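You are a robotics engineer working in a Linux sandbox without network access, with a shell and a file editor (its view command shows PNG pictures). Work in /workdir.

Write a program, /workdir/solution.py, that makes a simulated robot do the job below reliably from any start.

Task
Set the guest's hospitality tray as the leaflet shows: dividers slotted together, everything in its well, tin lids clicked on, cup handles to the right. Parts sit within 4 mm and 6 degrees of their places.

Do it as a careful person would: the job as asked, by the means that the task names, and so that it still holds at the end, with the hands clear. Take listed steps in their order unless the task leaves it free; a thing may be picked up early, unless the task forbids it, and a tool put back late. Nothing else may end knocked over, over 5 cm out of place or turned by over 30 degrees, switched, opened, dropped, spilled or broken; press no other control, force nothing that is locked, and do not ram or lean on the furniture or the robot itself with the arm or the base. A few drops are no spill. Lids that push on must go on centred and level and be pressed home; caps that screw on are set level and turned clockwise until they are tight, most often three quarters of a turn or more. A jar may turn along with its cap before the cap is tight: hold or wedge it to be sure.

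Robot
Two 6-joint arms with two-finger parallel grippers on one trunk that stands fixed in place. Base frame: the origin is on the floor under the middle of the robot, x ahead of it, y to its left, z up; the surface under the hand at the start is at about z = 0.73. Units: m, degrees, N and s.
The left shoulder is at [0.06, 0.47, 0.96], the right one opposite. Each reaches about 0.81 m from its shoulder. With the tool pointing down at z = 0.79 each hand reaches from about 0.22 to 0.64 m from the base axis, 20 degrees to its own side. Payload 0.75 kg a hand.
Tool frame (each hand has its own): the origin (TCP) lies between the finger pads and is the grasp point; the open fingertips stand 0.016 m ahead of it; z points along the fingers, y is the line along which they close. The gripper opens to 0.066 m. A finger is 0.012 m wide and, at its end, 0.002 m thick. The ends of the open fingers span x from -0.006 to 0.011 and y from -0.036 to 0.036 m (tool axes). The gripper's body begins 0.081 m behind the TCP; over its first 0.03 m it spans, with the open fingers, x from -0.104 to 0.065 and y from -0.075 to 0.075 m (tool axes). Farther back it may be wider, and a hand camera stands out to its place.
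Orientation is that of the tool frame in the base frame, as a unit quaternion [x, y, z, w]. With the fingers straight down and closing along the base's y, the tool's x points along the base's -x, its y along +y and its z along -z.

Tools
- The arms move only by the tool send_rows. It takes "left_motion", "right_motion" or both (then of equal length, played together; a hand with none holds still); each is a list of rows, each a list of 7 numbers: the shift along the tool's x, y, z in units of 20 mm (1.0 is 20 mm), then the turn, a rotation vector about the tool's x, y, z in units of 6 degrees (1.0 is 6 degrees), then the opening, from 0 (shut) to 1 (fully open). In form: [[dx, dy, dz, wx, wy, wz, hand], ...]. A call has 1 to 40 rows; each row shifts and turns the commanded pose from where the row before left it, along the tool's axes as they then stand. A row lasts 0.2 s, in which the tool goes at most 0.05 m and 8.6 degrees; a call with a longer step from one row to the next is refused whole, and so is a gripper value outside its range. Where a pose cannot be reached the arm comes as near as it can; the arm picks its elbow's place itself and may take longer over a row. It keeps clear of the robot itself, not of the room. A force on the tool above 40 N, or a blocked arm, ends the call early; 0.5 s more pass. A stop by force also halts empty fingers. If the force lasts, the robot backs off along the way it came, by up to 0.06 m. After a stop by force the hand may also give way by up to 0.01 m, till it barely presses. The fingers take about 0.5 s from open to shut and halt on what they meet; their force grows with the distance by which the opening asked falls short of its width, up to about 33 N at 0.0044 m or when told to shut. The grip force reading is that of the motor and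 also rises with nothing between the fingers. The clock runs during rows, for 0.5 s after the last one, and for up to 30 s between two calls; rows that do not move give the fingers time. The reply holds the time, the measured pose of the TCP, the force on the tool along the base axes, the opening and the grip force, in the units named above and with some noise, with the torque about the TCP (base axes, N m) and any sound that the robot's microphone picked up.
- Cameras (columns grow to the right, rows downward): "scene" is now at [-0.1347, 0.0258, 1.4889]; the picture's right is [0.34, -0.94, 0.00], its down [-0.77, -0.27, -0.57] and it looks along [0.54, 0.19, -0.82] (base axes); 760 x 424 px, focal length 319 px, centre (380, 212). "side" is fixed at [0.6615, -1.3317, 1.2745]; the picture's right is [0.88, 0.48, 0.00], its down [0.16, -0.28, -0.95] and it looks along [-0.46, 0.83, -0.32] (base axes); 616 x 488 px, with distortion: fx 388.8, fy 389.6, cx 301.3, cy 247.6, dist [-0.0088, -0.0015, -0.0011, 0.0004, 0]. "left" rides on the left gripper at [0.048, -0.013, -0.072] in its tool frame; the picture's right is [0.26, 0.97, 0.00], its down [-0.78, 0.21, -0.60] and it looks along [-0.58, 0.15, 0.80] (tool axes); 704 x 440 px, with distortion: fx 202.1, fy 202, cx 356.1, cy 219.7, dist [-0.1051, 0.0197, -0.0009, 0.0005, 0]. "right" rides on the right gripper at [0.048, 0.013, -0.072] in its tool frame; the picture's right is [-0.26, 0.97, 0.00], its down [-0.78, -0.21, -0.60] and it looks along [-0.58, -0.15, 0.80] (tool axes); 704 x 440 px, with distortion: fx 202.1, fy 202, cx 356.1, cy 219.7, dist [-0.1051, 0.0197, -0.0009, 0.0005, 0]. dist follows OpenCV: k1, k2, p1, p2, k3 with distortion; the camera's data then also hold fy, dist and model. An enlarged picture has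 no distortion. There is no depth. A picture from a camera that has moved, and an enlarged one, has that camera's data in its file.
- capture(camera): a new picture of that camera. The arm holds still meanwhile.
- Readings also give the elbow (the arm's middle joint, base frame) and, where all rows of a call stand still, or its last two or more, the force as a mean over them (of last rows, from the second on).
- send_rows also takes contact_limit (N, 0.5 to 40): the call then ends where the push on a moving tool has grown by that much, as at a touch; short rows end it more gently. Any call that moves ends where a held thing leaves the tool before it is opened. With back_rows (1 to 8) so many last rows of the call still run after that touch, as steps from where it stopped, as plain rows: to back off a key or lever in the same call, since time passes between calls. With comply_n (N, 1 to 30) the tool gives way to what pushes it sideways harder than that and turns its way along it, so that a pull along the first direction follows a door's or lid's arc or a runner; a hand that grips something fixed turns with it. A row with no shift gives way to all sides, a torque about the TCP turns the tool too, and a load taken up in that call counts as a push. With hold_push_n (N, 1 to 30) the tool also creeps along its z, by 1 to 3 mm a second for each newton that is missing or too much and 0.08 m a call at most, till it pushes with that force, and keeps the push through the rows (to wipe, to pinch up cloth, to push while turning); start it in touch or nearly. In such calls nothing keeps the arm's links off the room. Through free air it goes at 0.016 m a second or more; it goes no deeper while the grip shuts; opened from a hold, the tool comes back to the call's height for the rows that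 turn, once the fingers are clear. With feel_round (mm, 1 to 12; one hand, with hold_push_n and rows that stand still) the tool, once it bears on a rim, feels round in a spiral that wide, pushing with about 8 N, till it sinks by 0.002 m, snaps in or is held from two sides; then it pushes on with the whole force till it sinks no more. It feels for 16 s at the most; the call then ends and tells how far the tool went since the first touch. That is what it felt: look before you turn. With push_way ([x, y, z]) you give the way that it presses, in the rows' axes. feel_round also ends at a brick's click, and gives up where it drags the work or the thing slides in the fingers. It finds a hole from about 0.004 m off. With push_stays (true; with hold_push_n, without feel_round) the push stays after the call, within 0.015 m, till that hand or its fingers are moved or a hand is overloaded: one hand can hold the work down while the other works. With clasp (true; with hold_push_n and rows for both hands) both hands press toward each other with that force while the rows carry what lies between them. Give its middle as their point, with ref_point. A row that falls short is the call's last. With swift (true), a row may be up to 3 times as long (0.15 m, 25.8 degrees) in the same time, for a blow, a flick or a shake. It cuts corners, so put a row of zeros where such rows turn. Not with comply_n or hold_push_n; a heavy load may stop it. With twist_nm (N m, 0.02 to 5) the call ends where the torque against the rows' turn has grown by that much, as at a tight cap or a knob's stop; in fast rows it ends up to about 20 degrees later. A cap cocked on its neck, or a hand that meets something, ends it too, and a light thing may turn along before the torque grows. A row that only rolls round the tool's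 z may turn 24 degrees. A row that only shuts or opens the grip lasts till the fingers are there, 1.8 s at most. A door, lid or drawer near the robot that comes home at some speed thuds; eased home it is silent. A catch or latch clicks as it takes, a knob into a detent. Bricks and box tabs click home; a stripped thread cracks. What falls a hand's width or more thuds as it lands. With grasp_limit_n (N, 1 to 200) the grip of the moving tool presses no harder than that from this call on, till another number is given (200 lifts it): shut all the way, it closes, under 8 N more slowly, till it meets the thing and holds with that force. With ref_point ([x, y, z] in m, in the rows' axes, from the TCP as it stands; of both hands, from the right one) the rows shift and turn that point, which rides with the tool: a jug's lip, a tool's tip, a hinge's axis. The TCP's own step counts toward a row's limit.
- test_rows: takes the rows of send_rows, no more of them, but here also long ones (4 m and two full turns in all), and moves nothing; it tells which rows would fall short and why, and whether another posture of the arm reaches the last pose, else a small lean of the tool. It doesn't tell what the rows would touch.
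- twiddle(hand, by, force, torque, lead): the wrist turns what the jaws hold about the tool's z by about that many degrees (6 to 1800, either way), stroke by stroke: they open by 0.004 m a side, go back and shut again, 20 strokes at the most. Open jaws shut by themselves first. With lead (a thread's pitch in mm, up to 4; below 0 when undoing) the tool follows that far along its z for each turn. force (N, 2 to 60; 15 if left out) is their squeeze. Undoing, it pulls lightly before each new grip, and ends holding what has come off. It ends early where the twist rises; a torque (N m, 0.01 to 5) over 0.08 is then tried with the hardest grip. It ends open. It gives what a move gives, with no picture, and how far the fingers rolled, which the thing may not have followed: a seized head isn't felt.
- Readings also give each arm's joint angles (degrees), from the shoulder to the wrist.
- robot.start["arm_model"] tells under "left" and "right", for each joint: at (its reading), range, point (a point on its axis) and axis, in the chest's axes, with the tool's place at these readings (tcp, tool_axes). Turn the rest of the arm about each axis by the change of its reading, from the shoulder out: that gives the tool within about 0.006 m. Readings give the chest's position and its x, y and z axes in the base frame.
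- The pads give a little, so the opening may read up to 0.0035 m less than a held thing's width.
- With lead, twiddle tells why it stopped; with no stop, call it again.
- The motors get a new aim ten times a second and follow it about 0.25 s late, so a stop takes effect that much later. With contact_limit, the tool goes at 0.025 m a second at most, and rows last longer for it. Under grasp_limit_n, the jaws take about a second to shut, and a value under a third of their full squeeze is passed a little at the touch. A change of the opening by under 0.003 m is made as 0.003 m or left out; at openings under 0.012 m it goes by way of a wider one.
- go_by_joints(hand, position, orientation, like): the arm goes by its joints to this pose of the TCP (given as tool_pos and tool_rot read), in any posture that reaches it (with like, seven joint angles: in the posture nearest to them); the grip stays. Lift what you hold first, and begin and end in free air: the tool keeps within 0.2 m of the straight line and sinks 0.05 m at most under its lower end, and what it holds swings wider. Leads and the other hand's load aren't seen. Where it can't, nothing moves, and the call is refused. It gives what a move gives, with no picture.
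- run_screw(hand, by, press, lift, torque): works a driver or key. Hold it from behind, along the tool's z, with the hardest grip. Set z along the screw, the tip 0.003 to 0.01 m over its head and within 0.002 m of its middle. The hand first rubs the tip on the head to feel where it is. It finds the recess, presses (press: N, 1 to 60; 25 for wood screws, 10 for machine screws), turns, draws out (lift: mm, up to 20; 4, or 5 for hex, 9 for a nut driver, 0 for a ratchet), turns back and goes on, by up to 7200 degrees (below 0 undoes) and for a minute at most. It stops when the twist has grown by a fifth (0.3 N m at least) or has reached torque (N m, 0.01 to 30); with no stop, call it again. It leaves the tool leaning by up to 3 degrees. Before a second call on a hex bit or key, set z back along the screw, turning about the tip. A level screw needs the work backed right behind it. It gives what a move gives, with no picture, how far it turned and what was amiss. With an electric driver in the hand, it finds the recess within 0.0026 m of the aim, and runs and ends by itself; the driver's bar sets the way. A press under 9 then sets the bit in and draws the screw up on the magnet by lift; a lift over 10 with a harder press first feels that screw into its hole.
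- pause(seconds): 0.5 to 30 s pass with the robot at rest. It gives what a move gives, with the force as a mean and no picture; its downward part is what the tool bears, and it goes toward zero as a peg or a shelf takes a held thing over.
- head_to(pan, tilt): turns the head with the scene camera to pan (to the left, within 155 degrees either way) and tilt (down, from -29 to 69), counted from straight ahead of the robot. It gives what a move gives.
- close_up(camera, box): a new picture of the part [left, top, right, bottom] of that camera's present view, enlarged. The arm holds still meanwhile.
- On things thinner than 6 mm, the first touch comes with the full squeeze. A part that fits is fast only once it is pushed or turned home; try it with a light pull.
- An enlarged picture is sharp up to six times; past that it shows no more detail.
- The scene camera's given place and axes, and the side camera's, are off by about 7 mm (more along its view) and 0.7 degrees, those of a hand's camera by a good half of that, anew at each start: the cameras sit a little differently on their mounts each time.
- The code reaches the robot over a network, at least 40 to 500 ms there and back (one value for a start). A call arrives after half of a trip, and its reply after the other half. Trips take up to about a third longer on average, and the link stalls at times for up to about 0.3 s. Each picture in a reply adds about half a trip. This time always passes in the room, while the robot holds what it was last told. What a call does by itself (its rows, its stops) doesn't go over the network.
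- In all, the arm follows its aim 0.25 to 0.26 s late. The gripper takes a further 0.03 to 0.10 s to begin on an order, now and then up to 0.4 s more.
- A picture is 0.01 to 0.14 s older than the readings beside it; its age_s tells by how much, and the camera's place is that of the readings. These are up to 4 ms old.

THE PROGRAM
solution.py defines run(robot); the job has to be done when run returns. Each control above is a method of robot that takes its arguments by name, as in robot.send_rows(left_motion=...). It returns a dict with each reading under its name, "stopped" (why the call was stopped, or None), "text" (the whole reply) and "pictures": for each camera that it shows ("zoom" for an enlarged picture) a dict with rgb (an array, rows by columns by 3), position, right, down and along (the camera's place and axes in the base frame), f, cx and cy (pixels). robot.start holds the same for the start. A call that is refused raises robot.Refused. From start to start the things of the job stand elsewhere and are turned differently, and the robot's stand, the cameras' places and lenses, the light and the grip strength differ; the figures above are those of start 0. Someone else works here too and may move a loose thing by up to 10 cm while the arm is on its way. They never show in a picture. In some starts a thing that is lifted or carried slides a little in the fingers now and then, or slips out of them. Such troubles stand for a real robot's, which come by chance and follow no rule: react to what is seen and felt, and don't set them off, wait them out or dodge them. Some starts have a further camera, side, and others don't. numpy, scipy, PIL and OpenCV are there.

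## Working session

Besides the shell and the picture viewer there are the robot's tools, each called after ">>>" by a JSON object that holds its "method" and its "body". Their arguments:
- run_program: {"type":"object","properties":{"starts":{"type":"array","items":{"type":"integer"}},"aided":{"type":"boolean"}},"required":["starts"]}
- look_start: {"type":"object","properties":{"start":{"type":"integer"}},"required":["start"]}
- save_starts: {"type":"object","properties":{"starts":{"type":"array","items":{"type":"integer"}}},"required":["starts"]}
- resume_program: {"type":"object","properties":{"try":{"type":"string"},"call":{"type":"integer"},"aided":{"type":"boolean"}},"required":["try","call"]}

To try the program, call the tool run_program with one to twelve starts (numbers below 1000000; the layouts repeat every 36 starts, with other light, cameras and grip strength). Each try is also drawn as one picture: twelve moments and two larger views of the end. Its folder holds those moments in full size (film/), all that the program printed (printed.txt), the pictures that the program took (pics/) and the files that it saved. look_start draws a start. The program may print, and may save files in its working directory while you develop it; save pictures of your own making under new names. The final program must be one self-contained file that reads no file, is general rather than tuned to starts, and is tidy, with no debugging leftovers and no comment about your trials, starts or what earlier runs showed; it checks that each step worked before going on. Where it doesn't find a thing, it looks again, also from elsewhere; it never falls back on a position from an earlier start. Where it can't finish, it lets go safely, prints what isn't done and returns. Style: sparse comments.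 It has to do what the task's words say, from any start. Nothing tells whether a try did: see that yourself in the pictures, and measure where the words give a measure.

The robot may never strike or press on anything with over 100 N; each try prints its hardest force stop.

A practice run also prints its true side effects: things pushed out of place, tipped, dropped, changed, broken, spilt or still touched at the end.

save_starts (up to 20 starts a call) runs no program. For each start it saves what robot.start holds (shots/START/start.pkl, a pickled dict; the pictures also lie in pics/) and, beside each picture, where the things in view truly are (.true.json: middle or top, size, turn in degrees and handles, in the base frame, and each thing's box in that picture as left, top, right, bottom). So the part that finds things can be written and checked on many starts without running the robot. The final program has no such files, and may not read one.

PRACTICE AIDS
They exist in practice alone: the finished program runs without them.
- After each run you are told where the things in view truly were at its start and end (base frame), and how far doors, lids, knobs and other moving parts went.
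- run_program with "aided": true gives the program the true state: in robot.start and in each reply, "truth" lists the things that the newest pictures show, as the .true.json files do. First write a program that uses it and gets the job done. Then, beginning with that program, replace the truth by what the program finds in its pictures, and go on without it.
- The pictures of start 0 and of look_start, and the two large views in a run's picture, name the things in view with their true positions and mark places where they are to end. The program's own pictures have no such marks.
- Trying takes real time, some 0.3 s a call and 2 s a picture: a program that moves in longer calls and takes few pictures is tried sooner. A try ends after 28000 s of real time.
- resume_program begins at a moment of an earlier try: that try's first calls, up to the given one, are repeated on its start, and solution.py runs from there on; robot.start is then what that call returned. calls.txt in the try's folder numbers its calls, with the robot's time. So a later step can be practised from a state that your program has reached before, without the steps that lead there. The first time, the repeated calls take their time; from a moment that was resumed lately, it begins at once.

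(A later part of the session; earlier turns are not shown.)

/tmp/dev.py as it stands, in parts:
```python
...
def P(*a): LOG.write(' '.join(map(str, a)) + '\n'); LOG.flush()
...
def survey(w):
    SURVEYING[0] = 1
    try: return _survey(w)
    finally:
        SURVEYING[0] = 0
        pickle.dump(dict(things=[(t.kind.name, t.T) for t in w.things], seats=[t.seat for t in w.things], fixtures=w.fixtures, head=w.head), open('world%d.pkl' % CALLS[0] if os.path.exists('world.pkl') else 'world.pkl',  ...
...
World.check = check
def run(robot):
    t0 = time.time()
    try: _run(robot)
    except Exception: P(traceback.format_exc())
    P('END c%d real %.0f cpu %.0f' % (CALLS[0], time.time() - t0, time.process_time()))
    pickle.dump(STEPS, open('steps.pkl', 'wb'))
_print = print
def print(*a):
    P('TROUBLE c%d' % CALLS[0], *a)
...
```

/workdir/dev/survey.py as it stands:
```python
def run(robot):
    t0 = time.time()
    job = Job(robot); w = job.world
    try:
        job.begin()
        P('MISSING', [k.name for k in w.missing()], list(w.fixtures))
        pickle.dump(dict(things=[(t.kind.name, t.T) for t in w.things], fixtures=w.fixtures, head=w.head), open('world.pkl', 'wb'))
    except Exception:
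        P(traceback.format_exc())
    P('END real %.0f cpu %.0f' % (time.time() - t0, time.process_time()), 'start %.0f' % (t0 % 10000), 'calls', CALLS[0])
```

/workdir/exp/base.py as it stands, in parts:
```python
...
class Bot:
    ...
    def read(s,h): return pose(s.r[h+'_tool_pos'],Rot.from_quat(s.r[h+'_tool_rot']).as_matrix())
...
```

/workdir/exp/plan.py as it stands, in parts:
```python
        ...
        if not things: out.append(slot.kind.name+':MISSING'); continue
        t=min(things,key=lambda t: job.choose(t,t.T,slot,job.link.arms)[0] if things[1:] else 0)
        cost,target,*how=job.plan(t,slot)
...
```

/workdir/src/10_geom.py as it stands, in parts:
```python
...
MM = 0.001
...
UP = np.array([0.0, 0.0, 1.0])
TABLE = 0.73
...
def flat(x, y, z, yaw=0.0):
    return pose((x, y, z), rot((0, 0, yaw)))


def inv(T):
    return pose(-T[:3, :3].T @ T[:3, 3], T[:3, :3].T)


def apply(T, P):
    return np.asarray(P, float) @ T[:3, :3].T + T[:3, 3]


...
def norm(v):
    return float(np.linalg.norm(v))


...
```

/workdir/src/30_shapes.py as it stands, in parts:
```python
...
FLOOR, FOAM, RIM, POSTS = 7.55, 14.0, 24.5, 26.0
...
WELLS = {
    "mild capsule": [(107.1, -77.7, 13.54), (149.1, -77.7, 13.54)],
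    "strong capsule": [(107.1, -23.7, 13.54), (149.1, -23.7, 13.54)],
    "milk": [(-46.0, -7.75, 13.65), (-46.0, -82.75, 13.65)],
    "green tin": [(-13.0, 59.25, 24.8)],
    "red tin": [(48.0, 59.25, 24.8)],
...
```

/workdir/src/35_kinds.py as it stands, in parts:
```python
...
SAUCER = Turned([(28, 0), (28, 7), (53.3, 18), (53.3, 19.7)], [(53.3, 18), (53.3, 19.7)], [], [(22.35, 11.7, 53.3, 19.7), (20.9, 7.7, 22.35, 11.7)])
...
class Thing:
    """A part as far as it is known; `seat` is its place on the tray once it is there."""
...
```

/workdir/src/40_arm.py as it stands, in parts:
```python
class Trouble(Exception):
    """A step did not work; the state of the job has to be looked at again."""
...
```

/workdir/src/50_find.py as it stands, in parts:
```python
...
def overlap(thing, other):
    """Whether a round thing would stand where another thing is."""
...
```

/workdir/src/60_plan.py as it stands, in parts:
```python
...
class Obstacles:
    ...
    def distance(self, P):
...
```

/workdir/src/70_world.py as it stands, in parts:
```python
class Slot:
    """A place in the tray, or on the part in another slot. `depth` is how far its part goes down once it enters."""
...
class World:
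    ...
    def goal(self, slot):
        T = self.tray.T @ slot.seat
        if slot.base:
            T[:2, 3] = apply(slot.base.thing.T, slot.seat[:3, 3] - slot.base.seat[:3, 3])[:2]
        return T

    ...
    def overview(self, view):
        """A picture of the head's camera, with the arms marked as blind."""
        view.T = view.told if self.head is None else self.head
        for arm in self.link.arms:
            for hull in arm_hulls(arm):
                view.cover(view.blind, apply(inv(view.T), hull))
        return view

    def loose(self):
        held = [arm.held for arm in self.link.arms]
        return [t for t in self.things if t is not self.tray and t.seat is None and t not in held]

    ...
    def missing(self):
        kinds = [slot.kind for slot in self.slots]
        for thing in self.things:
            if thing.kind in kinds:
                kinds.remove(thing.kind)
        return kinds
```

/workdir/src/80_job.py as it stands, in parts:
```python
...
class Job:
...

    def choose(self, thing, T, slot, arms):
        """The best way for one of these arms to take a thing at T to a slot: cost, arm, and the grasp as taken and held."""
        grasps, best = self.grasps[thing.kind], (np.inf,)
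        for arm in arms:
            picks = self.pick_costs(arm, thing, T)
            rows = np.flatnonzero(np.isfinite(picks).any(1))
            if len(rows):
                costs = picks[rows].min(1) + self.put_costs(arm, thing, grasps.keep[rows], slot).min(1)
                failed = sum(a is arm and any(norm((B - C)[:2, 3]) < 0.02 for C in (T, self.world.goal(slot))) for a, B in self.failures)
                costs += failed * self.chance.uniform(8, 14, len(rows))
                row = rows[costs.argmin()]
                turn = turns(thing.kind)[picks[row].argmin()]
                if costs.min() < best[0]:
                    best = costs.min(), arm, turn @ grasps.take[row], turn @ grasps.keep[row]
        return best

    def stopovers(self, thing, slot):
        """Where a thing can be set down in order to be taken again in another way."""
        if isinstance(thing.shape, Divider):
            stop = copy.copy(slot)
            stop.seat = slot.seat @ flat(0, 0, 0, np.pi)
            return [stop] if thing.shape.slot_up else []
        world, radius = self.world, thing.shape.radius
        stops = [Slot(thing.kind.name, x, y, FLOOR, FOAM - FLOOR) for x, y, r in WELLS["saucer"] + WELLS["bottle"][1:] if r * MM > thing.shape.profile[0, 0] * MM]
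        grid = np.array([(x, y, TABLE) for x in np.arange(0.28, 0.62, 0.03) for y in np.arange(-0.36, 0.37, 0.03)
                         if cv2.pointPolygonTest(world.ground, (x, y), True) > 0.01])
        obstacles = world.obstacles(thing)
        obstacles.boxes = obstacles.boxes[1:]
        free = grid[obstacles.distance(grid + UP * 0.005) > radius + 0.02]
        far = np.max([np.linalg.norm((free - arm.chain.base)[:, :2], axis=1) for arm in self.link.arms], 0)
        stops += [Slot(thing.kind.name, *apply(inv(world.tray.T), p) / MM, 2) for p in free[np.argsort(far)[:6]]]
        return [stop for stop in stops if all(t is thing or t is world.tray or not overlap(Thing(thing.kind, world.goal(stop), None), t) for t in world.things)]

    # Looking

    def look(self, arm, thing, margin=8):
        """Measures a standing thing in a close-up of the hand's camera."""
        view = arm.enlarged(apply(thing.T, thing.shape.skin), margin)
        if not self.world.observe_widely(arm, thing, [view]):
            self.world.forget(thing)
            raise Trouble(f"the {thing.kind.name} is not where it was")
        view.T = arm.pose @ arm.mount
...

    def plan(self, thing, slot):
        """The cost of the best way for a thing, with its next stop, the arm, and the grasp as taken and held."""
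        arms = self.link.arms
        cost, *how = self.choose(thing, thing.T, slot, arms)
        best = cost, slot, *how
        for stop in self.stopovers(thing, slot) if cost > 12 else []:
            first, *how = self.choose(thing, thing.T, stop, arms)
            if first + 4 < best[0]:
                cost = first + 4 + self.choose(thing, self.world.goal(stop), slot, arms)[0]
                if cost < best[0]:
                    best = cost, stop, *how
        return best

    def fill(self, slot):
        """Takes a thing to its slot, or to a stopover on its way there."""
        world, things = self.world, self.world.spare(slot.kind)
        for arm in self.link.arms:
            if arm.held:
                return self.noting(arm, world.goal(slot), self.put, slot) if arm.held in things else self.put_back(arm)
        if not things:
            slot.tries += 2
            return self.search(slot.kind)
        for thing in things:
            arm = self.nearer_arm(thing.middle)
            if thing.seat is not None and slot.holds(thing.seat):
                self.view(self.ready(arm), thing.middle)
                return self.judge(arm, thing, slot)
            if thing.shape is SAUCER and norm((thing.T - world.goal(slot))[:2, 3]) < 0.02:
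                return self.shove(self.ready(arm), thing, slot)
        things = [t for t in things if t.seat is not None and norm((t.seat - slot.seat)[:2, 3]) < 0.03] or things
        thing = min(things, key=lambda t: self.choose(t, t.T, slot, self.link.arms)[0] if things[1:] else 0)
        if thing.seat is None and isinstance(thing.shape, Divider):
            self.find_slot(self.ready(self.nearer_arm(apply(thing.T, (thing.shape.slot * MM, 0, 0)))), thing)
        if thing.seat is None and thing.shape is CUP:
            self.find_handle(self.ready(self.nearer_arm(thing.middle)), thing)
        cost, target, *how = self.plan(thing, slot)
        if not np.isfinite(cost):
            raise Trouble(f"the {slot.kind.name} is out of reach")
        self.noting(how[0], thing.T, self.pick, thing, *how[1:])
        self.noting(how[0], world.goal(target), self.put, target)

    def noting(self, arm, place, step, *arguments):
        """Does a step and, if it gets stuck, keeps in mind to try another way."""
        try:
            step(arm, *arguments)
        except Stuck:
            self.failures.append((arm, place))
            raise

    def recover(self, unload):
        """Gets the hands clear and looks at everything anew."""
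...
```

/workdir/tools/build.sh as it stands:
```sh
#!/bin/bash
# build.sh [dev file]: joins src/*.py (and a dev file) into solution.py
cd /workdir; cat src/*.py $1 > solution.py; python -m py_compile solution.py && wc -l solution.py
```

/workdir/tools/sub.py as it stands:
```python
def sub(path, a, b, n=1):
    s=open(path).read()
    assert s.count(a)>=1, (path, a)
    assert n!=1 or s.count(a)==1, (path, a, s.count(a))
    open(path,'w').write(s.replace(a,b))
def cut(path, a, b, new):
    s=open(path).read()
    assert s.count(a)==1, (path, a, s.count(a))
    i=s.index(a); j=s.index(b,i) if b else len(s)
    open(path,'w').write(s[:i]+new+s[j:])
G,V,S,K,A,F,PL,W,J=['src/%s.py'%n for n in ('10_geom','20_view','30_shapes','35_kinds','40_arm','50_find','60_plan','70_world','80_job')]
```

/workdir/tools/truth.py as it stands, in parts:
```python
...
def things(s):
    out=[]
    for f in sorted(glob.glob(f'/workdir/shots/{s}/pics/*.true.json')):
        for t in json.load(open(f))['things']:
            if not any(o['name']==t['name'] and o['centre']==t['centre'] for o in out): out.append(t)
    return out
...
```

View /workdir/view/a.png

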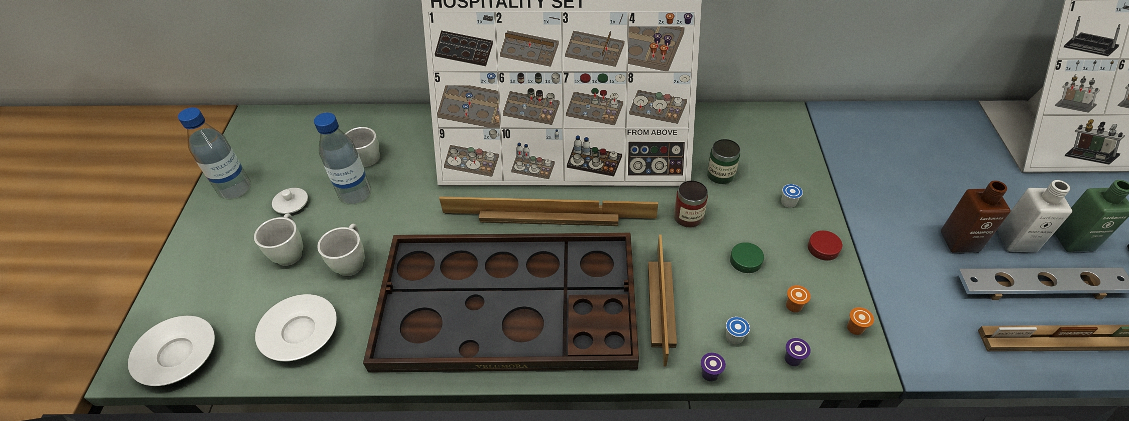

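```bash
cd /workdir && python - <<'E'
exec(open('tools/sub.py').read())
cut(J,'''    def stopovers(self''','''    # Looking''','''    def free_places(self, thing, rank, count):
        """The best places on the table for a thing; rank(places, their room) is lowest for these."""
        world = self.world
        grid = np.array([(x, y, TABLE) for x in np.arange(0.28, 0.7, 0.03) for y in np.arange(-0.6, 0.61, 0.03)
                         if cv2.pointPolygonTest(world.ground, (x, y), True) > 0.01])
        obstacles = world.obstacles(thing)
        obstacles.boxes = obstacles.boxes[1:]
        room = obstacles.distance(grid + UP * 0.005) - thing.shape.radius
        grid, room = grid[room > 0.02], room[room > 0.02]
        return [Slot(thing.kind.name, *apply(inv(world.tray.T), p) / MM, 2) for p in grid[np.argsort(rank(grid, room))[:count]]]

    def stopovers(self, thing, slot):
        """Where a thing can be set down in order to be taken again in another way."""
        if isinstance(thing.shape, Divider):
            stop = copy.copy(slot)
            stop.seat = slot.seat @ flat(0, 0, 0, np.pi)
            return [stop] if thing.shape.slot_up else []
        world = self.world
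        stops = [Slot(thing.kind.name, x, y, FLOOR, FOAM - FLOOR) for x, y, r in WELLS["saucer"] + WELLS["bottle"][1:] if r * MM > thing.shape.profile[0, 0] * MM]
        stops += self.free_places(thing, lambda P, room: np.max([np.linalg.norm(P - arm.chain.base, axis=1) for arm in self.link.arms], 0), 6)
        return [stop for stop in stops if all(t is thing or t is world.tray or not overlap(Thing(thing.kind, world.goal(stop), None), t) for t in world.things)]

    def plan(self, thing, slot):
        """The best way for a thing: its cost, the thing, its next stop, the arm, and the grasp as taken and held."""
        cost, *how = self.choose(thing, thing.T, slot)
        best = cost, thing, slot, *how
        for stop in self.stopovers(thing, slot) if cost > 12 else []:
            first, *how = self.choose(thing, thing.T, stop)
            if first + 4 < best[0]:
                cost = first + 4 + self.choose(thing, self.world.goal(stop), slot)[0]
                if cost < best[0]:
                    best = cost, thing, stop, *how
        return best

    def make_room(self, thing, slot):
        """A plan that sets aside a loose thing which keeps the hands from this one."""
        world, ends = self.world, np.array([thing.middle, self.world.goal(slot)[:3, 3]])

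        def apart(P):
            return np.linalg.norm((P[..., None, :] - ends)[..., :2], axis=-1).min(-1)

        others = [t for t in world.loose() if t is not thing and t.kind.ring and t.shape is not SAUCER and apart(t.middle) < 0.25]
        for other in sorted(others, key=lambda t: apart(t.middle) - t.shape.height):
            world.things.remove(other)
            helps = np.isfinite(self.plan(thing, slot)[0])
            world.things.append(other)
            if helps:
                stops = self.free_places(other, lambda P, room: 0.05 * np.linalg.norm(P - other.middle, axis=1) - room + (apart(P) < 0.16), 25)
                (cost, *how), stop = min(((self.choose(other, other.T, stop), stop) for stop in stops), key=lambda c: c[0][0])
                if np.isfinite(cost):
                    return cost, other, stop, *how
        raise Trouble(f"the {slot.kind.name} is out of reach")

''')
cut(J,'''    def plan(self, thing, slot):
        """The cost of the best''','''    def fill(self''','')
sub(J,'''    def choose(self, thing, T, slot, arms):
        """The best way for one of these arms to take''','''    def choose(self, thing, T, slot):
        """The best way to take''')
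sub(J,'''        for arm in arms:
            picks''','''        for arm in self.link.arms:
            picks''')
sub(J,'self.choose(t, t.T, slot, self.link.arms)[0]','self.choose(t, t.T, slot)[0]')
sub(J,'''        cost, target, *how = self.plan(thing, slot)
        if not np.isfinite(cost):
            raise Trouble(f"the {slot.kind.name} is out of reach")
        self.noting(how[0], thing.T, self.pick, thing, *how[1:])
        self.noting(how[0], world.goal(target), self.put, target)
''','''        way = self.plan(thing, slot)
        _, thing, target, arm, take, keep = way if np.isfinite(way[0]) else self.make_room(thing, slot)
        self.noting(arm, thing.T, self.pick, thing, take, keep)
        self.noting(arm, world.goal(target), self.put, target)
''')
cut('exp/plan.py','        t=min(things','        note=','''        t=min(things,key=lambda t: job.choose(t,t.T,slot)[0] if things[1:] else 0)
        cost,t,target,*how=job.plan(t,slot)
        if not np.isfinite(cost):
            try:
                c,o,stop,*_=job.make_room(t,slot); out.append('[%s %s->%s %.0f]'%(o.kind.name,(o.T[:2,3]*1000).round(),(w.goal(stop)[:2,3]*1000).round(),c)); o.T=w.goal(stop)
                cost,t,target,*how=job.plan(t,slot)
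            except Trouble: pass
''')
open('dev/survey.py','w').write('''def run(robot):
    job = Job(robot); w = job.world
    try:
        job.recover(False)
        P('MISSING', [k.name for k in w.missing()], list(w.fixtures))
    except Exception:
        P(traceback.format_exc())
''')
E
python exp/plan.py 29; (cat dev/common.py dev/survey.py) > /tmp/dev.py; tools/build.sh /tmp/dev.py
```

```text
29 milk:9r milk:9l [bottle [615. 394.]->[430. 540.] 0] green lid:10r (8s)
2311 solution.py
```

>>> {"method": "run_program", "body": {"starts": [6,9,11,12,15,17,18,19,20,23,24,25]}}

```text
start 6: the program ran to its end; ended at 24 s after 22 calls; force stops 0; side effects: none; picture: runs/032_start6/film.png
truly, at the start (base frame, m): hospitality tray middle [0.401, -0.045, 0.743], turned -90.0 degrees; long divider middle [0.577, -0.017, 0.751], turned -97.0 degrees; short divider middle [0.418, -0.289, 0.751], turned 1.0 degrees; strong coffee capsule middle [0.292, -0.333, 0.744], turned 71.0 degrees; strong coffee capsule middle [0.284, -0.503, 0.744], turned -136.0 degrees; mild coffee capsule middle [0.356, -0.532, 0.744], turned -22.0 degrees; mild coffee capsule middle [0.66, -0.418, 0.744], turned -102.0 degrees; milk portion middle [0.529, -0.357, 0.743], turned -92.0 degrees; milk portion middle [0.357, -0.402, 0.743], turned -100.0 degrees; green tea tin middle [0.535, -0.429, 0.76], turned -96.0 degrees; breakfast tea tin middle [0.567, -0.273, 0.76], turned 26.0 degrees; sugar bowl middle [0.556, 0.461, 0.753], turned 107.0 degrees; sugar bowl lid middle [0.597, 0.313, 0.744], turned -2.0 degrees; saucer middle [0.316, 0.246, 0.74], turned -77.0 degrees; coffee cup middle [0.448, 0.208, 0.758], turned 13.0 degrees; saucer middle [0.327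, 0.405, 0.74], turned -35.0 degrees
truly, at the end (base frame, m): hospitality tray middle [0.401, -0.045, 0.743], turned -90.0 degrees; long divider middle [0.577, -0.017, 0.751], turned -97.0 degrees; short divider middle [0.418, -0.289, 0.751], turned 1.0 degrees; strong coffee capsule middle [0.292, -0.333, 0.744], turned 71.0 degrees; strong coffee capsule middle [0.284, -0.503, 0.744], turned -136.0 degrees; mild coffee capsule middle [0.356, -0.532, 0.744], turned -22.0 degrees; mild coffee capsule middle [0.66, -0.418, 0.744], turned -102.0 degrees; milk portion middle [0.529, -0.357, 0.743], turned -92.0 degrees; milk portion middle [0.357, -0.402, 0.743], turned -100.0 degrees; green tea tin middle [0.535, -0.429, 0.76], turned -96.0 degrees; breakfast tea tin middle [0.567, -0.273, 0.76], turned 26.0 degrees; sugar bowl middle [0.556, 0.461, 0.753], turned 107.0 degrees; sugar bowl lid middle [0.597, 0.313, 0.744], turned -2.0 degrees; saucer middle [0.316, 0.246, 0.74], turned -77.0 degrees; coffee cup middle [0.448, 0.208, 0.758], turned 13.0 degrees; saucer middle [0.327, 0.405, 0.74], turned -35.0 degrees

start 9: the program ran to its end; ended at 29 s after 22 calls; force stops 0; side effects: none; picture: runs/032_start9/film.png
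truly, at the start (base frame, m): hospitality tray middle [0.352, -0.043, 0.743], turned -91.0 degrees; long divider middle [0.523, -0.04, 0.751], turned -85.0 degrees; short divider middle [0.363, -0.257, 0.751], turned 0.0 degrees; strong coffee capsule middle [0.323, -0.324, 0.744], turned 48.0 degrees; strong coffee capsule middle [0.315, -0.427, 0.744], turned 104.0 degrees; mild coffee capsule middle [0.698, -0.316, 0.744], turned 174.0 degrees; mild coffee capsule middle [0.58, -0.278, 0.744], turned 13.0 degrees; milk portion middle [0.606, -0.439, 0.743], turned 122.0 degrees; milk portion middle [0.654, -0.247, 0.743], turned 121.0 degrees; green tea tin middle [0.52, -0.392, 0.76], turned -86.0 degrees; breakfast tea tin middle [0.486, -0.318, 0.76], turned -79.0 degrees; sugar bowl middle [0.646, 0.352, 0.753], turned -106.0 degrees; sugar bowl lid middle [0.528, 0.444, 0.744], turned -52.0 degrees; saucer middle [0.284, 0.263, 0.74], turned -83.0 degrees; coffee cup middle [0.43, 0.196, 0.758], turned -2.0 degrees; saucer middle [0.293, 0.412, 0.74], turned 64.0 degrees
truly, at the end (base frame, m): hospitality tray middle [0.352, -0.043, 0.743], turned -91.0 degrees; long divider middle [0.523, -0.04, 0.751], turned -85.0 degrees; short divider middle [0.363, -0.257, 0.751], turned 0.0 degrees; strong coffee capsule middle [0.323, -0.324, 0.744], turned 48.0 degrees; strong coffee capsule middle [0.315, -0.427, 0.744], turned 104.0 degrees; mild coffee capsule middle [0.698, -0.316, 0.744], turned 174.0 degrees; mild coffee capsule middle [0.58, -0.278, 0.744], turned 13.0 degrees; milk portion middle [0.606, -0.439, 0.743], turned 122.0 degrees; milk portion middle [0.654, -0.247, 0.743], turned 121.0 degrees; green tea tin middle [0.52, -0.392, 0.76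], turned -86.0 degrees; breakfast tea tin middle [0.486, -0.318, 0.76], turned -79.0 degrees; sugar bowl middle [0.646, 0.352, 0.753], turned -106.0 degrees; sugar bowl lid middle [0.528, 0.444, 0.744], turned -52.0 degrees; saucer middle [0.284, 0.263, 0.74], turned -83.0 degrees; coffee cup middle [0.43, 0.196, 0.758], turned -2.0 degrees; saucer middle [0.293, 0.412, 0.74], turned 64.0 degrees

start 11: the program ran to its end; ended at 27 s after 23 calls; force stops 0; side effects: none; picture: runs/032_start11/film.png
truly, at the start (base frame, m): hospitality tray middle [0.386, 0.066, 0.743], turned -91.0 degrees; long divider middle [0.564, -0.006, 0.751], turned -101.0 degrees; short divider middle [0.388, -0.157, 0.751], turned 1.0 degrees; strong coffee capsule middle [0.479, -0.329, 0.744], turned -76.0 degrees; strong coffee capsule middle [0.492, -0.43, 0.744], turned 174.0 degrees; mild coffee capsule middle [0.305, -0.404, 0.744], turned 75.0 degrees; mild coffee capsule middle [0.311, -0.299, 0.744], turned 152.0 degrees; milk portion middle [0.547, -0.356, 0.743], turned 166.0 degrees; milk portion middle [0.671, -0.226, 0.743], turned 121.0 degrees; green tea tin middle [0.542, -0.293, 0.76], turned -89.0 degrees; breakfast tea tin middle [0.559, -0.218, 0.76], turned -96.0 degrees; sugar bowl middle [0.632, 0.496, 0.753], turned -125.0 degrees; sugar bowl lid middle [0.524, 0.566, 0.744], turned -142.0 degrees; saucer middle [0.359, 0.338, 0.74], turned -118.0 degrees; coffee cup middle [0.487, 0.361, 0.758], turned -108.0 degrees; saucer middle [0.366, 0.505, 0.74], turned -63.0 degrees
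truly, at the end (base frame, m): hospitality tray middle [0.386, 0.066, 0.743], turned -91.0 degrees; long divider middle [0.564, -0.006, 0.751], turned -101.0 degrees; short divider middle [0.388, -0.157, 0.751], turned 1.0 degrees; strong coffee capsule middle [0.479, -0.329, 0.744], turned -76.0 degrees; strong coffee capsule middle [0.492, -0.43, 0.744], turned 174.0 degrees; mild coffee capsule middle [0.305, -0.404, 0.744], turned 75.0 degrees; mild coffee capsule middle [0.311, -0.299, 0.744], turned 152.0 degrees; milk portion middle [0.547, -0.356, 0.743], turned 166.0 degrees; milk portion middle [0.671, -0.226, 0.743], turned 121.0 degrees; green tea tin middle [0.542, -0.293, 0.76], turned -89.0 degrees; breakfast tea tin middle [0.559, -0.218, 0.76], turned -96.0 degrees; sugar bowl middle [0.632, 0.496, 0.753], turned -125.0 degrees; sugar bowl lid middle [0.524, 0.566, 0.744], turned -142.0 degrees; saucer middle [0.359, 0.338, 0.74], turned -118.0 degrees; coffee cup middle [0.487, 0.361, 0.758], turned -108.0 degrees; saucer middle [0.366, 0.505, 0.74], turned -63.0 degrees

start 12: the program ran to its end; ended at 26 s after 23 calls; force stops 0; side effects: none; picture: runs/032_start12/film.png
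truly, at the start (base frame, m): hospitality tray middle [0.413, 0.025, 0.743], turned -90.0 degrees; long divider middle [0.584, -0.01, 0.751], turned -90.0 degrees; short divider middle [0.368, -0.208, 0.751], turned 4.0 degrees; strong coffee capsule middle [0.353, -0.305, 0.744], turned 156.0 degrees; strong coffee capsule middle [0.299, -0.41, 0.744], turned 180.0 degrees; mild coffee capsule middle [0.479, -0.471, 0.744], turned -84.0 degrees; mild coffee capsule middle [0.404, -0.447, 0.744], turned 124.0 degrees; milk portion middle [0.286, -0.325, 0.743], turned 20.0 degrees; milk portion middle [0.375, -0.378, 0.743], turned 151.0 degrees; green tea tin middle [0.641, -0.311, 0.76], turned -161.0 degrees; breakfast tea tin middle [0.554, -0.273, 0.76], turned -168.0 degrees; sugar bowl middle [0.625, 0.389, 0.753], turned 64.0 degrees; sugar bowl lid middle [0.441, 0.455, 0.744], turned -4.0 degrees; saucer middle [0.346, 0.338, 0.74], turned -29.0 degrees; coffee cup middle [0.483, 0.262, 0.758], turned 10.0 degrees; saucer middle [0.334, 0.495, 0.74], turned -171.0 degrees
truly, at the end (base frame, m): hospitality tray middle [0.413, 0.025, 0.743], turned -90.0 degrees; long divider middle [0.584, -0.01, 0.751], turned -90.0 degrees; short divider middle [0.368, -0.208, 0.751], turned 4.0 degrees; strong coffee capsule middle [0.353, -0.305, 0.744], turned 156.0 degrees; strong coffee capsule middle [0.299, -0.41, 0.744], turned 180.0 degrees; mild coffee capsule middle [0.479, -0.471, 0.744], turned -84.0 degrees; mild coffee capsule middle [0.404, -0.447, 0.744], turned 124.0 degrees; milk portion middle [0.286, -0.325, 0.743], turned 20.0 degrees; milk portion middle [0.375, -0.378, 0.743], turned 151.0 degrees; green tea tin middle [0.641, -0.311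, 0.76], turned -161.0 degrees; breakfast tea tin middle [0.554, -0.273, 0.76], turned -168.0 degrees; sugar bowl middle [0.625, 0.389, 0.753], turned 64.0 degrees; sugar bowl lid middle [0.441, 0.455, 0.744], turned -4.0 degrees; saucer middle [0.346, 0.338, 0.74], turned -29.0 degrees; coffee cup middle [0.483, 0.262, 0.758], turned 10.0 degrees; saucer middle [0.334, 0.495, 0.74], turned -171.0 degrees

start 15: the program ran to its end; ended at 27 s after 22 calls; force stops 0; side effects: none; picture: runs/032_start15/film.png
truly, at the start (base frame, m): hospitality tray middle [0.413, 0.025, 0.743], turned -90.0 degrees; long divider middle [0.58, 0.037, 0.751], turned -88.0 degrees; short divider middle [0.427, -0.2, 0.751], turned -6.0 degrees; strong coffee capsule middle [0.575, -0.184, 0.744], turned 53.0 degrees; strong coffee capsule middle [0.558, -0.426, 0.744], turned 125.0 degrees; mild coffee capsule middle [0.282, -0.226, 0.744], turned 81.0 degrees; mild coffee capsule middle [0.403, -0.468, 0.744], turned 114.0 degrees; milk portion middle [0.269, -0.356, 0.743], turned 134.0 degrees; milk portion middle [0.306, -0.282, 0.743], turned -112.0 degrees; green tea tin middle [0.602, -0.347, 0.76], turned 41.0 degrees; breakfast tea tin middle [0.513, -0.283, 0.76], turned -80.0 degrees; sugar bowl middle [0.681, 0.498, 0.753], turned 27.0 degrees; sugar bowl lid middle [0.47, 0.478, 0.744], turned 1.0 degrees; saucer middle [0.347, 0.281, 0.74], turned -86.0 degrees; coffee cup middle [0.477, 0.259, 0.758], turned 5.0 degrees; saucer middle [0.347, 0.453, 0.74], turned 14.0 degrees
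truly, at the end (base frame, m): hospitality tray middle [0.413, 0.025, 0.743], turned -90.0 degrees; long divider middle [0.58, 0.037, 0.751], turned -88.0 degrees; short divider middle [0.427, -0.2, 0.751], turned -6.0 degrees; strong coffee capsule middle [0.575, -0.184, 0.744], turned 53.0 degrees; strong coffee capsule middle [0.558, -0.426, 0.744], turned 125.0 degrees; mild coffee capsule middle [0.282, -0.226, 0.744], turned 81.0 degrees; mild coffee capsule middle [0.403, -0.468, 0.744], turned 114.0 degrees; milk portion middle [0.269, -0.356, 0.743], turned 134.0 degrees; milk portion middle [0.306, -0.282, 0.743], turned -112.0 degrees; green tea tin middle [0.602, -0.347, 0.76], turned 41.0 degrees; breakfast tea tin middle [0.513, -0.283, 0.76], turned -80.0 degrees; sugar bowl middle [0.681, 0.498, 0.753], turned 27.0 degrees; sugar bowl lid middle [0.47, 0.478, 0.744], turned 1.0 degrees; saucer middle [0.347, 0.281, 0.74], turned -86.0 degrees; coffee cup middle [0.477, 0.259, 0.758], turned 5.0 degrees; saucer middle [0.347, 0.453, 0.74], turned 14.0 degrees

start 17: the program ran to its end; ended at 21 s after 21 calls; force stops 0; side effects: none; picture: runs/032_start17/film.png
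truly, at the start (base frame, m): hospitality tray middle [0.4, -0.036, 0.743], turned -94.0 degrees; long divider middle [0.572, -0.017, 0.751], turned -93.0 degrees; short divider middle [0.439, -0.304, 0.751], turned -7.0 degrees; strong coffee capsule middle [0.379, -0.505, 0.744], turned 109.0 degrees; strong coffee capsule middle [0.299, -0.356, 0.744], turned 171.0 degrees; mild coffee capsule middle [0.285, -0.524, 0.744], turned 53.0 degrees; mild coffee capsule middle [0.301, -0.261, 0.744], turned 14.0 degrees; milk portion middle [0.528, -0.458, 0.743], turned -24.0 degrees; milk portion middle [0.306, -0.41, 0.743], turned 9.0 degrees; green tea tin middle [0.695, -0.427, 0.76], turned -152.0 degrees; breakfast tea tin middle [0.618, -0.333, 0.76], turned -63.0 degrees; sugar bowl middle [0.578, 0.29, 0.753], turned 85.0 degrees; sugar bowl lid middle [0.524, 0.394, 0.744], turned -67.0 degrees; saucer middle [0.337, 0.253, 0.74], turned -80.0 degrees; coffee cup middle [0.479, 0.207, 0.758], turned 12.0 degrees; saucer middle [0.366, 0.454, 0.74], turned -9.0 degrees
truly, at the end (base frame, m): hospitality tray middle [0.4, -0.036, 0.743], turned -94.0 degrees; long divider middle [0.572, -0.017, 0.751], turned -93.0 degrees; short divider middle [0.439, -0.304, 0.751], turned -7.0 degrees; strong coffee capsule middle [0.379, -0.505, 0.744], turned 109.0 degrees; strong coffee capsule middle [0.299, -0.356, 0.744], turned 171.0 degrees; mild coffee capsule middle [0.285, -0.524, 0.744], turned 53.0 degrees; mild coffee capsule middle [0.301, -0.261, 0.744], turned 14.0 degrees; milk portion middle [0.528, -0.458, 0.743], turned -24.0 degrees; milk portion middle [0.306, -0.41, 0.743], turned 9.0 degrees; green tea tin middle [0.695, -0.427, 0.76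], turned -152.0 degrees; breakfast tea tin middle [0.618, -0.333, 0.76], turned -63.0 degrees; sugar bowl middle [0.578, 0.29, 0.753], turned 85.0 degrees; sugar bowl lid middle [0.524, 0.394, 0.744], turned -67.0 degrees; saucer middle [0.337, 0.253, 0.74], turned -80.0 degrees; coffee cup middle [0.479, 0.207, 0.758], turned 12.0 degrees; saucer middle [0.366, 0.454, 0.74], turned -9.0 degrees

start 18: the program ran to its end; ended at 23 s after 24 calls; force stops 0; side effects: none; picture: runs/032_start18/film.png
truly, at the start (base frame, m): hospitality tray middle [0.458, 0.067, 0.743], turned -88.0 degrees; long divider middle [0.643, 0.059, 0.751], turned -86.0 degrees; short divider middle [0.452, -0.157, 0.751], turned 4.0 degrees; strong coffee capsule middle [0.689, -0.176, 0.744], turned 52.0 degrees; strong coffee capsule middle [0.419, -0.384, 0.744], turned 32.0 degrees; mild coffee capsule middle [0.706, -0.333, 0.744], turned -108.0 degrees; mild coffee capsule middle [0.359, -0.345, 0.744], turned -71.0 degrees; milk portion middle [0.514, -0.407, 0.743], turned -80.0 degrees; milk portion middle [0.387, -0.269, 0.743], turned -77.0 degrees; green tea tin middle [0.598, -0.291, 0.76], turned -89.0 degrees; breakfast tea tin middle [0.62, -0.227, 0.76], turned -92.0 degrees; sugar bowl middle [0.65, 0.55, 0.753], turned 13.0 degrees; sugar bowl lid middle [0.552, 0.523, 0.744], turned -92.0 degrees; saucer middle [0.391, 0.352, 0.74], turned -88.0 degrees; coffee cup middle [0.534, 0.306, 0.758], turned 11.0 degrees; saucer middle [0.395, 0.489, 0.74], turned 18.0 degrees
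truly, at the end (base frame, m): hospitality tray middle [0.458, 0.067, 0.743], turned -88.0 degrees; long divider middle [0.643, 0.059, 0.751], turned -86.0 degrees; short divider middle [0.452, -0.157, 0.751], turned 4.0 degrees; strong coffee capsule middle [0.689, -0.176, 0.744], turned 52.0 degrees; strong coffee capsule middle [0.419, -0.384, 0.744], turned 32.0 degrees; mild coffee capsule middle [0.706, -0.333, 0.744], turned -108.0 degrees; mild coffee capsule middle [0.359, -0.345, 0.744], turned -71.0 degrees; milk portion middle [0.514, -0.407, 0.743], turned -80.0 degrees; milk portion middle [0.387, -0.269, 0.743], turned -77.0 degrees; green tea tin middle [0.598, -0.291, 0.76], turned -89.0 degrees; breakfast tea tin middle [0.62, -0.227, 0.76], turned -92.0 degrees; sugar bowl middle [0.65, 0.55, 0.753], turned 13.0 degrees; sugar bowl lid middle [0.552, 0.523, 0.744], turned -92.0 degrees; saucer middle [0.391, 0.352, 0.74], turned -88.0 degrees; coffee cup middle [0.534, 0.306, 0.758], turned 11.0 degrees; saucer middle [0.395, 0.489, 0.74], turned 18.0 degrees

start 19: the program ran to its end; ended at 22 s after 22 calls; force stops 0; side effects: none; picture: runs/032_start19/film.png
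truly, at the start (base frame, m): hospitality tray middle [0.375, 0.078, 0.743], turned -89.0 degrees; long divider middle [0.553, 0.089, 0.751], turned -77.0 degrees; short divider middle [0.412, -0.155, 0.751], turned 4.0 degrees; strong coffee capsule middle [0.292, -0.36, 0.744], turned 143.0 degrees; strong coffee capsule middle [0.378, -0.41, 0.744], turned 169.0 degrees; mild coffee capsule middle [0.563, -0.197, 0.744], turned -65.0 degrees; mild coffee capsule middle [0.352, -0.238, 0.744], turned 151.0 degrees; milk portion middle [0.392, -0.34, 0.743], turned -64.0 degrees; milk portion middle [0.336, -0.302, 0.743], turned 83.0 degrees; green tea tin middle [0.548, -0.384, 0.76], turned -38.0 degrees; breakfast tea tin middle [0.574, -0.285, 0.76], turned -164.0 degrees; sugar bowl middle [0.351, 0.579, 0.753], turned -174.0 degrees; sugar bowl lid middle [0.466, 0.531, 0.744], turned -74.0 degrees; saucer middle [0.328, 0.336, 0.74], turned -95.0 degrees; coffee cup middle [0.468, 0.308, 0.758], turned 7.0 degrees; saucer middle [0.354, 0.47, 0.74], turned -85.0 degrees
truly, at the end (base frame, m): hospitality tray middle [0.375, 0.078, 0.743], turned -89.0 degrees; long divider middle [0.553, 0.089, 0.751], turned -77.0 degrees; short divider middle [0.412, -0.155, 0.751], turned 4.0 degrees; strong coffee capsule middle [0.292, -0.36, 0.744], turned 143.0 degrees; strong coffee capsule middle [0.378, -0.41, 0.744], turned 169.0 degrees; mild coffee capsule middle [0.563, -0.197, 0.744], turned -65.0 degrees; mild coffee capsule middle [0.352, -0.238, 0.744], turned 151.0 degrees; milk portion middle [0.392, -0.34, 0.743], turned -64.0 degrees; milk portion middle [0.336, -0.302, 0.743], turned 83.0 degrees; green tea tin middle [0.548, -0.384, 0.76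], turned -38.0 degrees; breakfast tea tin middle [0.574, -0.285, 0.76], turned -164.0 degrees; sugar bowl middle [0.351, 0.579, 0.753], turned -174.0 degrees; sugar bowl lid middle [0.466, 0.531, 0.744], turned -74.0 degrees; saucer middle [0.328, 0.336, 0.74], turned -95.0 degrees; coffee cup middle [0.468, 0.308, 0.758], turned 7.0 degrees; saucer middle [0.354, 0.47, 0.74], turned -85.0 degrees

start 20: the program ran to its end; ended at 25 s after 23 calls; force stops 0; side effects: none; picture: runs/032_start20/film.png
truly, at the start (base frame, m): hospitality tray middle [0.457, -0.038, 0.743], turned -87.0 degrees; long divider middle [0.63, 0.021, 0.751], turned -96.0 degrees; short divider middle [0.467, -0.262, 0.751], turned 1.0 degrees; strong coffee capsule middle [0.418, -0.327, 0.744], turned -112.0 degrees; strong coffee capsule middle [0.591, -0.378, 0.744], turned -111.0 degrees; mild coffee capsule middle [0.344, -0.48, 0.744], turned 107.0 degrees; mild coffee capsule middle [0.759, -0.422, 0.744], turned 1.0 degrees; milk portion middle [0.409, -0.392, 0.743], turned 80.0 degrees; milk portion middle [0.456, -0.514, 0.743], turned -112.0 degrees; green tea tin middle [0.575, -0.468, 0.76], turned -91.0 degrees; breakfast tea tin middle [0.612, -0.303, 0.76], turned -80.0 degrees; sugar bowl middle [0.635, 0.39, 0.753], turned -113.0 degrees; sugar bowl lid middle [0.551, 0.417, 0.744], turned -9.0 degrees; saucer middle [0.398, 0.27, 0.74], turned -103.0 degrees; coffee cup middle [0.531, 0.204, 0.758], turned 13.0 degrees; saucer middle [0.371, 0.428, 0.74], turned -58.0 degrees
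truly, at the end (base frame, m): hospitality tray middle [0.457, -0.038, 0.743], turned -87.0 degrees; long divider middle [0.63, 0.021, 0.751], turned -96.0 degrees; short divider middle [0.467, -0.262, 0.751], turned 1.0 degrees; strong coffee capsule middle [0.418, -0.327, 0.744], turned -112.0 degrees; strong coffee capsule middle [0.591, -0.378, 0.744], turned -111.0 degrees; mild coffee capsule middle [0.344, -0.48, 0.744], turned 107.0 degrees; mild coffee capsule middle [0.759, -0.422, 0.744], turned 1.0 degrees; milk portion middle [0.409, -0.392, 0.743], turned 80.0 degrees; milk portion middle [0.456, -0.514, 0.743], turned -112.0 degrees; green tea tin middle [0.575, -0.468, 0.76], turned -91.0 degrees; breakfast tea tin middle [0.612, -0.303, 0.76], turned -80.0 degrees; sugar bowl middle [0.635, 0.39, 0.753], turned -113.0 degrees; sugar bowl lid middle [0.551, 0.417, 0.744], turned -9.0 degrees; saucer middle [0.398, 0.27, 0.74], turned -103.0 degrees; coffee cup middle [0.531, 0.204, 0.758], turned 13.0 degrees; saucer middle [0.371, 0.428, 0.74], turned -58.0 degrees

start 23: the program ran to its end; ended at 22 s after 23 calls; force stops 0; side effects: none; picture: runs/032_start23/film.png
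truly, at the start (base frame, m): hospitality tray middle [0.473, -0.025, 0.743], turned -93.0 degrees; long divider middle [0.639, -0.027, 0.751], turned -91.0 degrees; short divider middle [0.463, -0.257, 0.751], turned 0.0 degrees; strong coffee capsule middle [0.323, -0.422, 0.744], turned -9.0 degrees; strong coffee capsule middle [0.388, -0.446, 0.744], turned 3.0 degrees; mild coffee capsule middle [0.68, -0.331, 0.744], turned 147.0 degrees; mild coffee capsule middle [0.417, -0.508, 0.744], turned -19.0 degrees; milk portion middle [0.487, -0.495, 0.743], turned -82.0 degrees; milk portion middle [0.385, -0.382, 0.743], turned -91.0 degrees; green tea tin middle [0.635, -0.443, 0.76], turned 152.0 degrees; breakfast tea tin middle [0.578, -0.338, 0.76], turned 61.0 degrees; sugar bowl middle [0.725, 0.364, 0.753], turned -178.0 degrees; sugar bowl lid middle [0.516, 0.447, 0.744], turned 49.0 degrees; saucer middle [0.389, 0.243, 0.74], turned -89.0 degrees; coffee cup middle [0.549, 0.209, 0.758], turned 4.0 degrees; saucer middle [0.389, 0.428, 0.74], turned -103.0 degrees
truly, at the end (base frame, m): hospitality tray middle [0.473, -0.025, 0.743], turned -93.0 degrees; long divider middle [0.639, -0.027, 0.751], turned -91.0 degrees; short divider middle [0.463, -0.257, 0.751], turned 0.0 degrees; strong coffee capsule middle [0.323, -0.422, 0.744], turned -9.0 degrees; strong coffee capsule middle [0.388, -0.446, 0.744], turned 3.0 degrees; mild coffee capsule middle [0.68, -0.331, 0.744], turned 147.0 degrees; mild coffee capsule middle [0.417, -0.508, 0.744], turned -19.0 degrees; milk portion middle [0.487, -0.495, 0.743], turned -82.0 degrees; milk portion middle [0.385, -0.382, 0.743], turned -91.0 degrees; green tea tin middle [0.635, -0.443,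 0.76], turned 152.0 degrees; breakfast tea tin middle [0.578, -0.338, 0.76], turned 61.0 degrees; sugar bowl middle [0.725, 0.364, 0.753], turned -178.0 degrees; sugar bowl lid middle [0.516, 0.447, 0.744], turned 49.0 degrees; saucer middle [0.389, 0.243, 0.74], turned -89.0 degrees; coffee cup middle [0.549, 0.209, 0.758], turned 4.0 degrees; saucer middle [0.389, 0.428, 0.74], turned -103.0 degrees

start 24: the program ran to its end; ended at 23 s after 22 calls; force stops 0; side effects: none; picture: runs/032_start24/film.png
truly, at the start (base frame, m): hospitality tray middle [0.363, 0.005, 0.743], turned -91.0 degrees; long divider middle [0.545, 0.023, 0.751], turned -87.0 degrees; short divider middle [0.429, -0.21, 0.751], turned -2.0 degrees; strong coffee capsule middle [0.353, -0.354, 0.744], turned -134.0 degrees; strong coffee capsule middle [0.289, -0.3, 0.744], turned 170.0 degrees; mild coffee capsule middle [0.588, -0.295, 0.744], turned -22.0 degrees; mild coffee capsule middle [0.605, -0.409, 0.744], turned 170.0 degrees; milk portion middle [0.423, -0.376, 0.743], turned 72.0 degrees; milk portion middle [0.344, -0.279, 0.743], turned 17.0 degrees; green tea tin middle [0.547, -0.363, 0.76], turned 90.0 degrees; breakfast tea tin middle [0.587, -0.205, 0.76], turned -105.0 degrees; sugar bowl middle [0.633, 0.496, 0.753], turned -116.0 degrees; sugar bowl lid middle [0.495, 0.492, 0.744], turned 100.0 degrees; saucer middle [0.349, 0.271, 0.74], turned -97.0 degrees; coffee cup middle [0.535, 0.264, 0.758], turned 4.0 degrees; saucer middle [0.361, 0.474, 0.74], turned 171.0 degrees
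truly, at the end (base frame, m): hospitality tray middle [0.363, 0.005, 0.743], turned -91.0 degrees; long divider middle [0.545, 0.023, 0.751], turned -87.0 degrees; short divider middle [0.429, -0.21, 0.751], turned -2.0 degrees; strong coffee capsule middle [0.353, -0.354, 0.744], turned -134.0 degrees; strong coffee capsule middle [0.289, -0.3, 0.744], turned 170.0 degrees; mild coffee capsule middle [0.588, -0.295, 0.744], turned -22.0 degrees; mild coffee capsule middle [0.605, -0.409, 0.744], turned 170.0 degrees; milk portion middle [0.423, -0.376, 0.743], turned 72.0 degrees; milk portion middle [0.344, -0.279, 0.743], turned 17.0 degrees; green tea tin middle [0.547, -0.363, 0.76], turned 90.0 degrees; breakfast tea tin middle [0.587, -0.205, 0.76], turned -105.0 degrees; sugar bowl middle [0.633, 0.496, 0.753], turned -116.0 degrees; sugar bowl lid middle [0.495, 0.492, 0.744], turned 100.0 degrees; saucer middle [0.349, 0.271, 0.74], turned -97.0 degrees; coffee cup middle [0.535, 0.264, 0.758], turned 4.0 degrees; saucer middle [0.361, 0.474, 0.74], turned 171.0 degrees

start 25: the program ran to its end; ended at 25 s after 22 calls; force stops 0; side effects: none; picture: runs/032_start25/film.png
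truly, at the start (base frame, m): hospitality tray middle [0.429, -0.087, 0.743], turned -93.0 degrees; long divider middle [0.583, -0.075, 0.751], turned -90.0 degrees; short divider middle [0.413, -0.307, 0.751], turned 0.0 degrees; strong coffee capsule middle [0.495, -0.364, 0.744], turned 142.0 degrees; strong coffee capsule middle [0.273, -0.275, 0.744], turned -107.0 degrees; mild coffee capsule middle [0.464, -0.533, 0.744], turned 69.0 degrees; mild coffee capsule middle [0.574, -0.559, 0.744], turned -42.0 degrees; milk portion middle [0.331, -0.396, 0.743], turned -60.0 degrees; milk portion middle [0.339, -0.541, 0.743], turned -23.0 degrees; green tea tin middle [0.4, -0.47, 0.76], turned -9.0 degrees; breakfast tea tin middle [0.589, -0.346, 0.76], turned -69.0 degrees; sugar bowl middle [0.635, 0.335, 0.753], turned -135.0 degrees; sugar bowl lid middle [0.499, 0.397, 0.744], turned -91.0 degrees; saucer middle [0.34, 0.193, 0.74], turned -91.0 degrees; coffee cup middle [0.483, 0.159, 0.758], turned 7.0 degrees; saucer middle [0.334, 0.386, 0.74], turned -103.0 degrees
truly, at the end (base frame, m): hospitality tray middle [0.429, -0.087, 0.743], turned -93.0 degrees; long divider middle [0.583, -0.075, 0.751], turned -90.0 degrees; short divider middle [0.413, -0.307, 0.751], turned 0.0 degrees; strong coffee capsule middle [0.495, -0.364, 0.744], turned 142.0 degrees; strong coffee capsule middle [0.273, -0.275, 0.744], turned -107.0 degrees; mild coffee capsule middle [0.464, -0.533, 0.744], turned 69.0 degrees; mild coffee capsule middle [0.574, -0.559, 0.744], turned -42.0 degrees; milk portion middle [0.331, -0.396, 0.743], turned -60.0 degrees; milk portion middle [0.339, -0.541, 0.743], turned -23.0 degrees; green tea tin middle [0.4, -0.47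, 0.76], turned -9.0 degrees; breakfast tea tin middle [0.589, -0.346, 0.76], turned -69.0 degrees; sugar bowl middle [0.635, 0.335, 0.753], turned -135.0 degrees; sugar bowl lid middle [0.499, 0.397, 0.744], turned -91.0 degrees; saucer middle [0.34, 0.193, 0.74], turned -91.0 degrees; coffee cup middle [0.483, 0.159, 0.758], turned 7.0 degrees; saucer middle [0.334, 0.386, 0.74], turned -103.0 degrees
```

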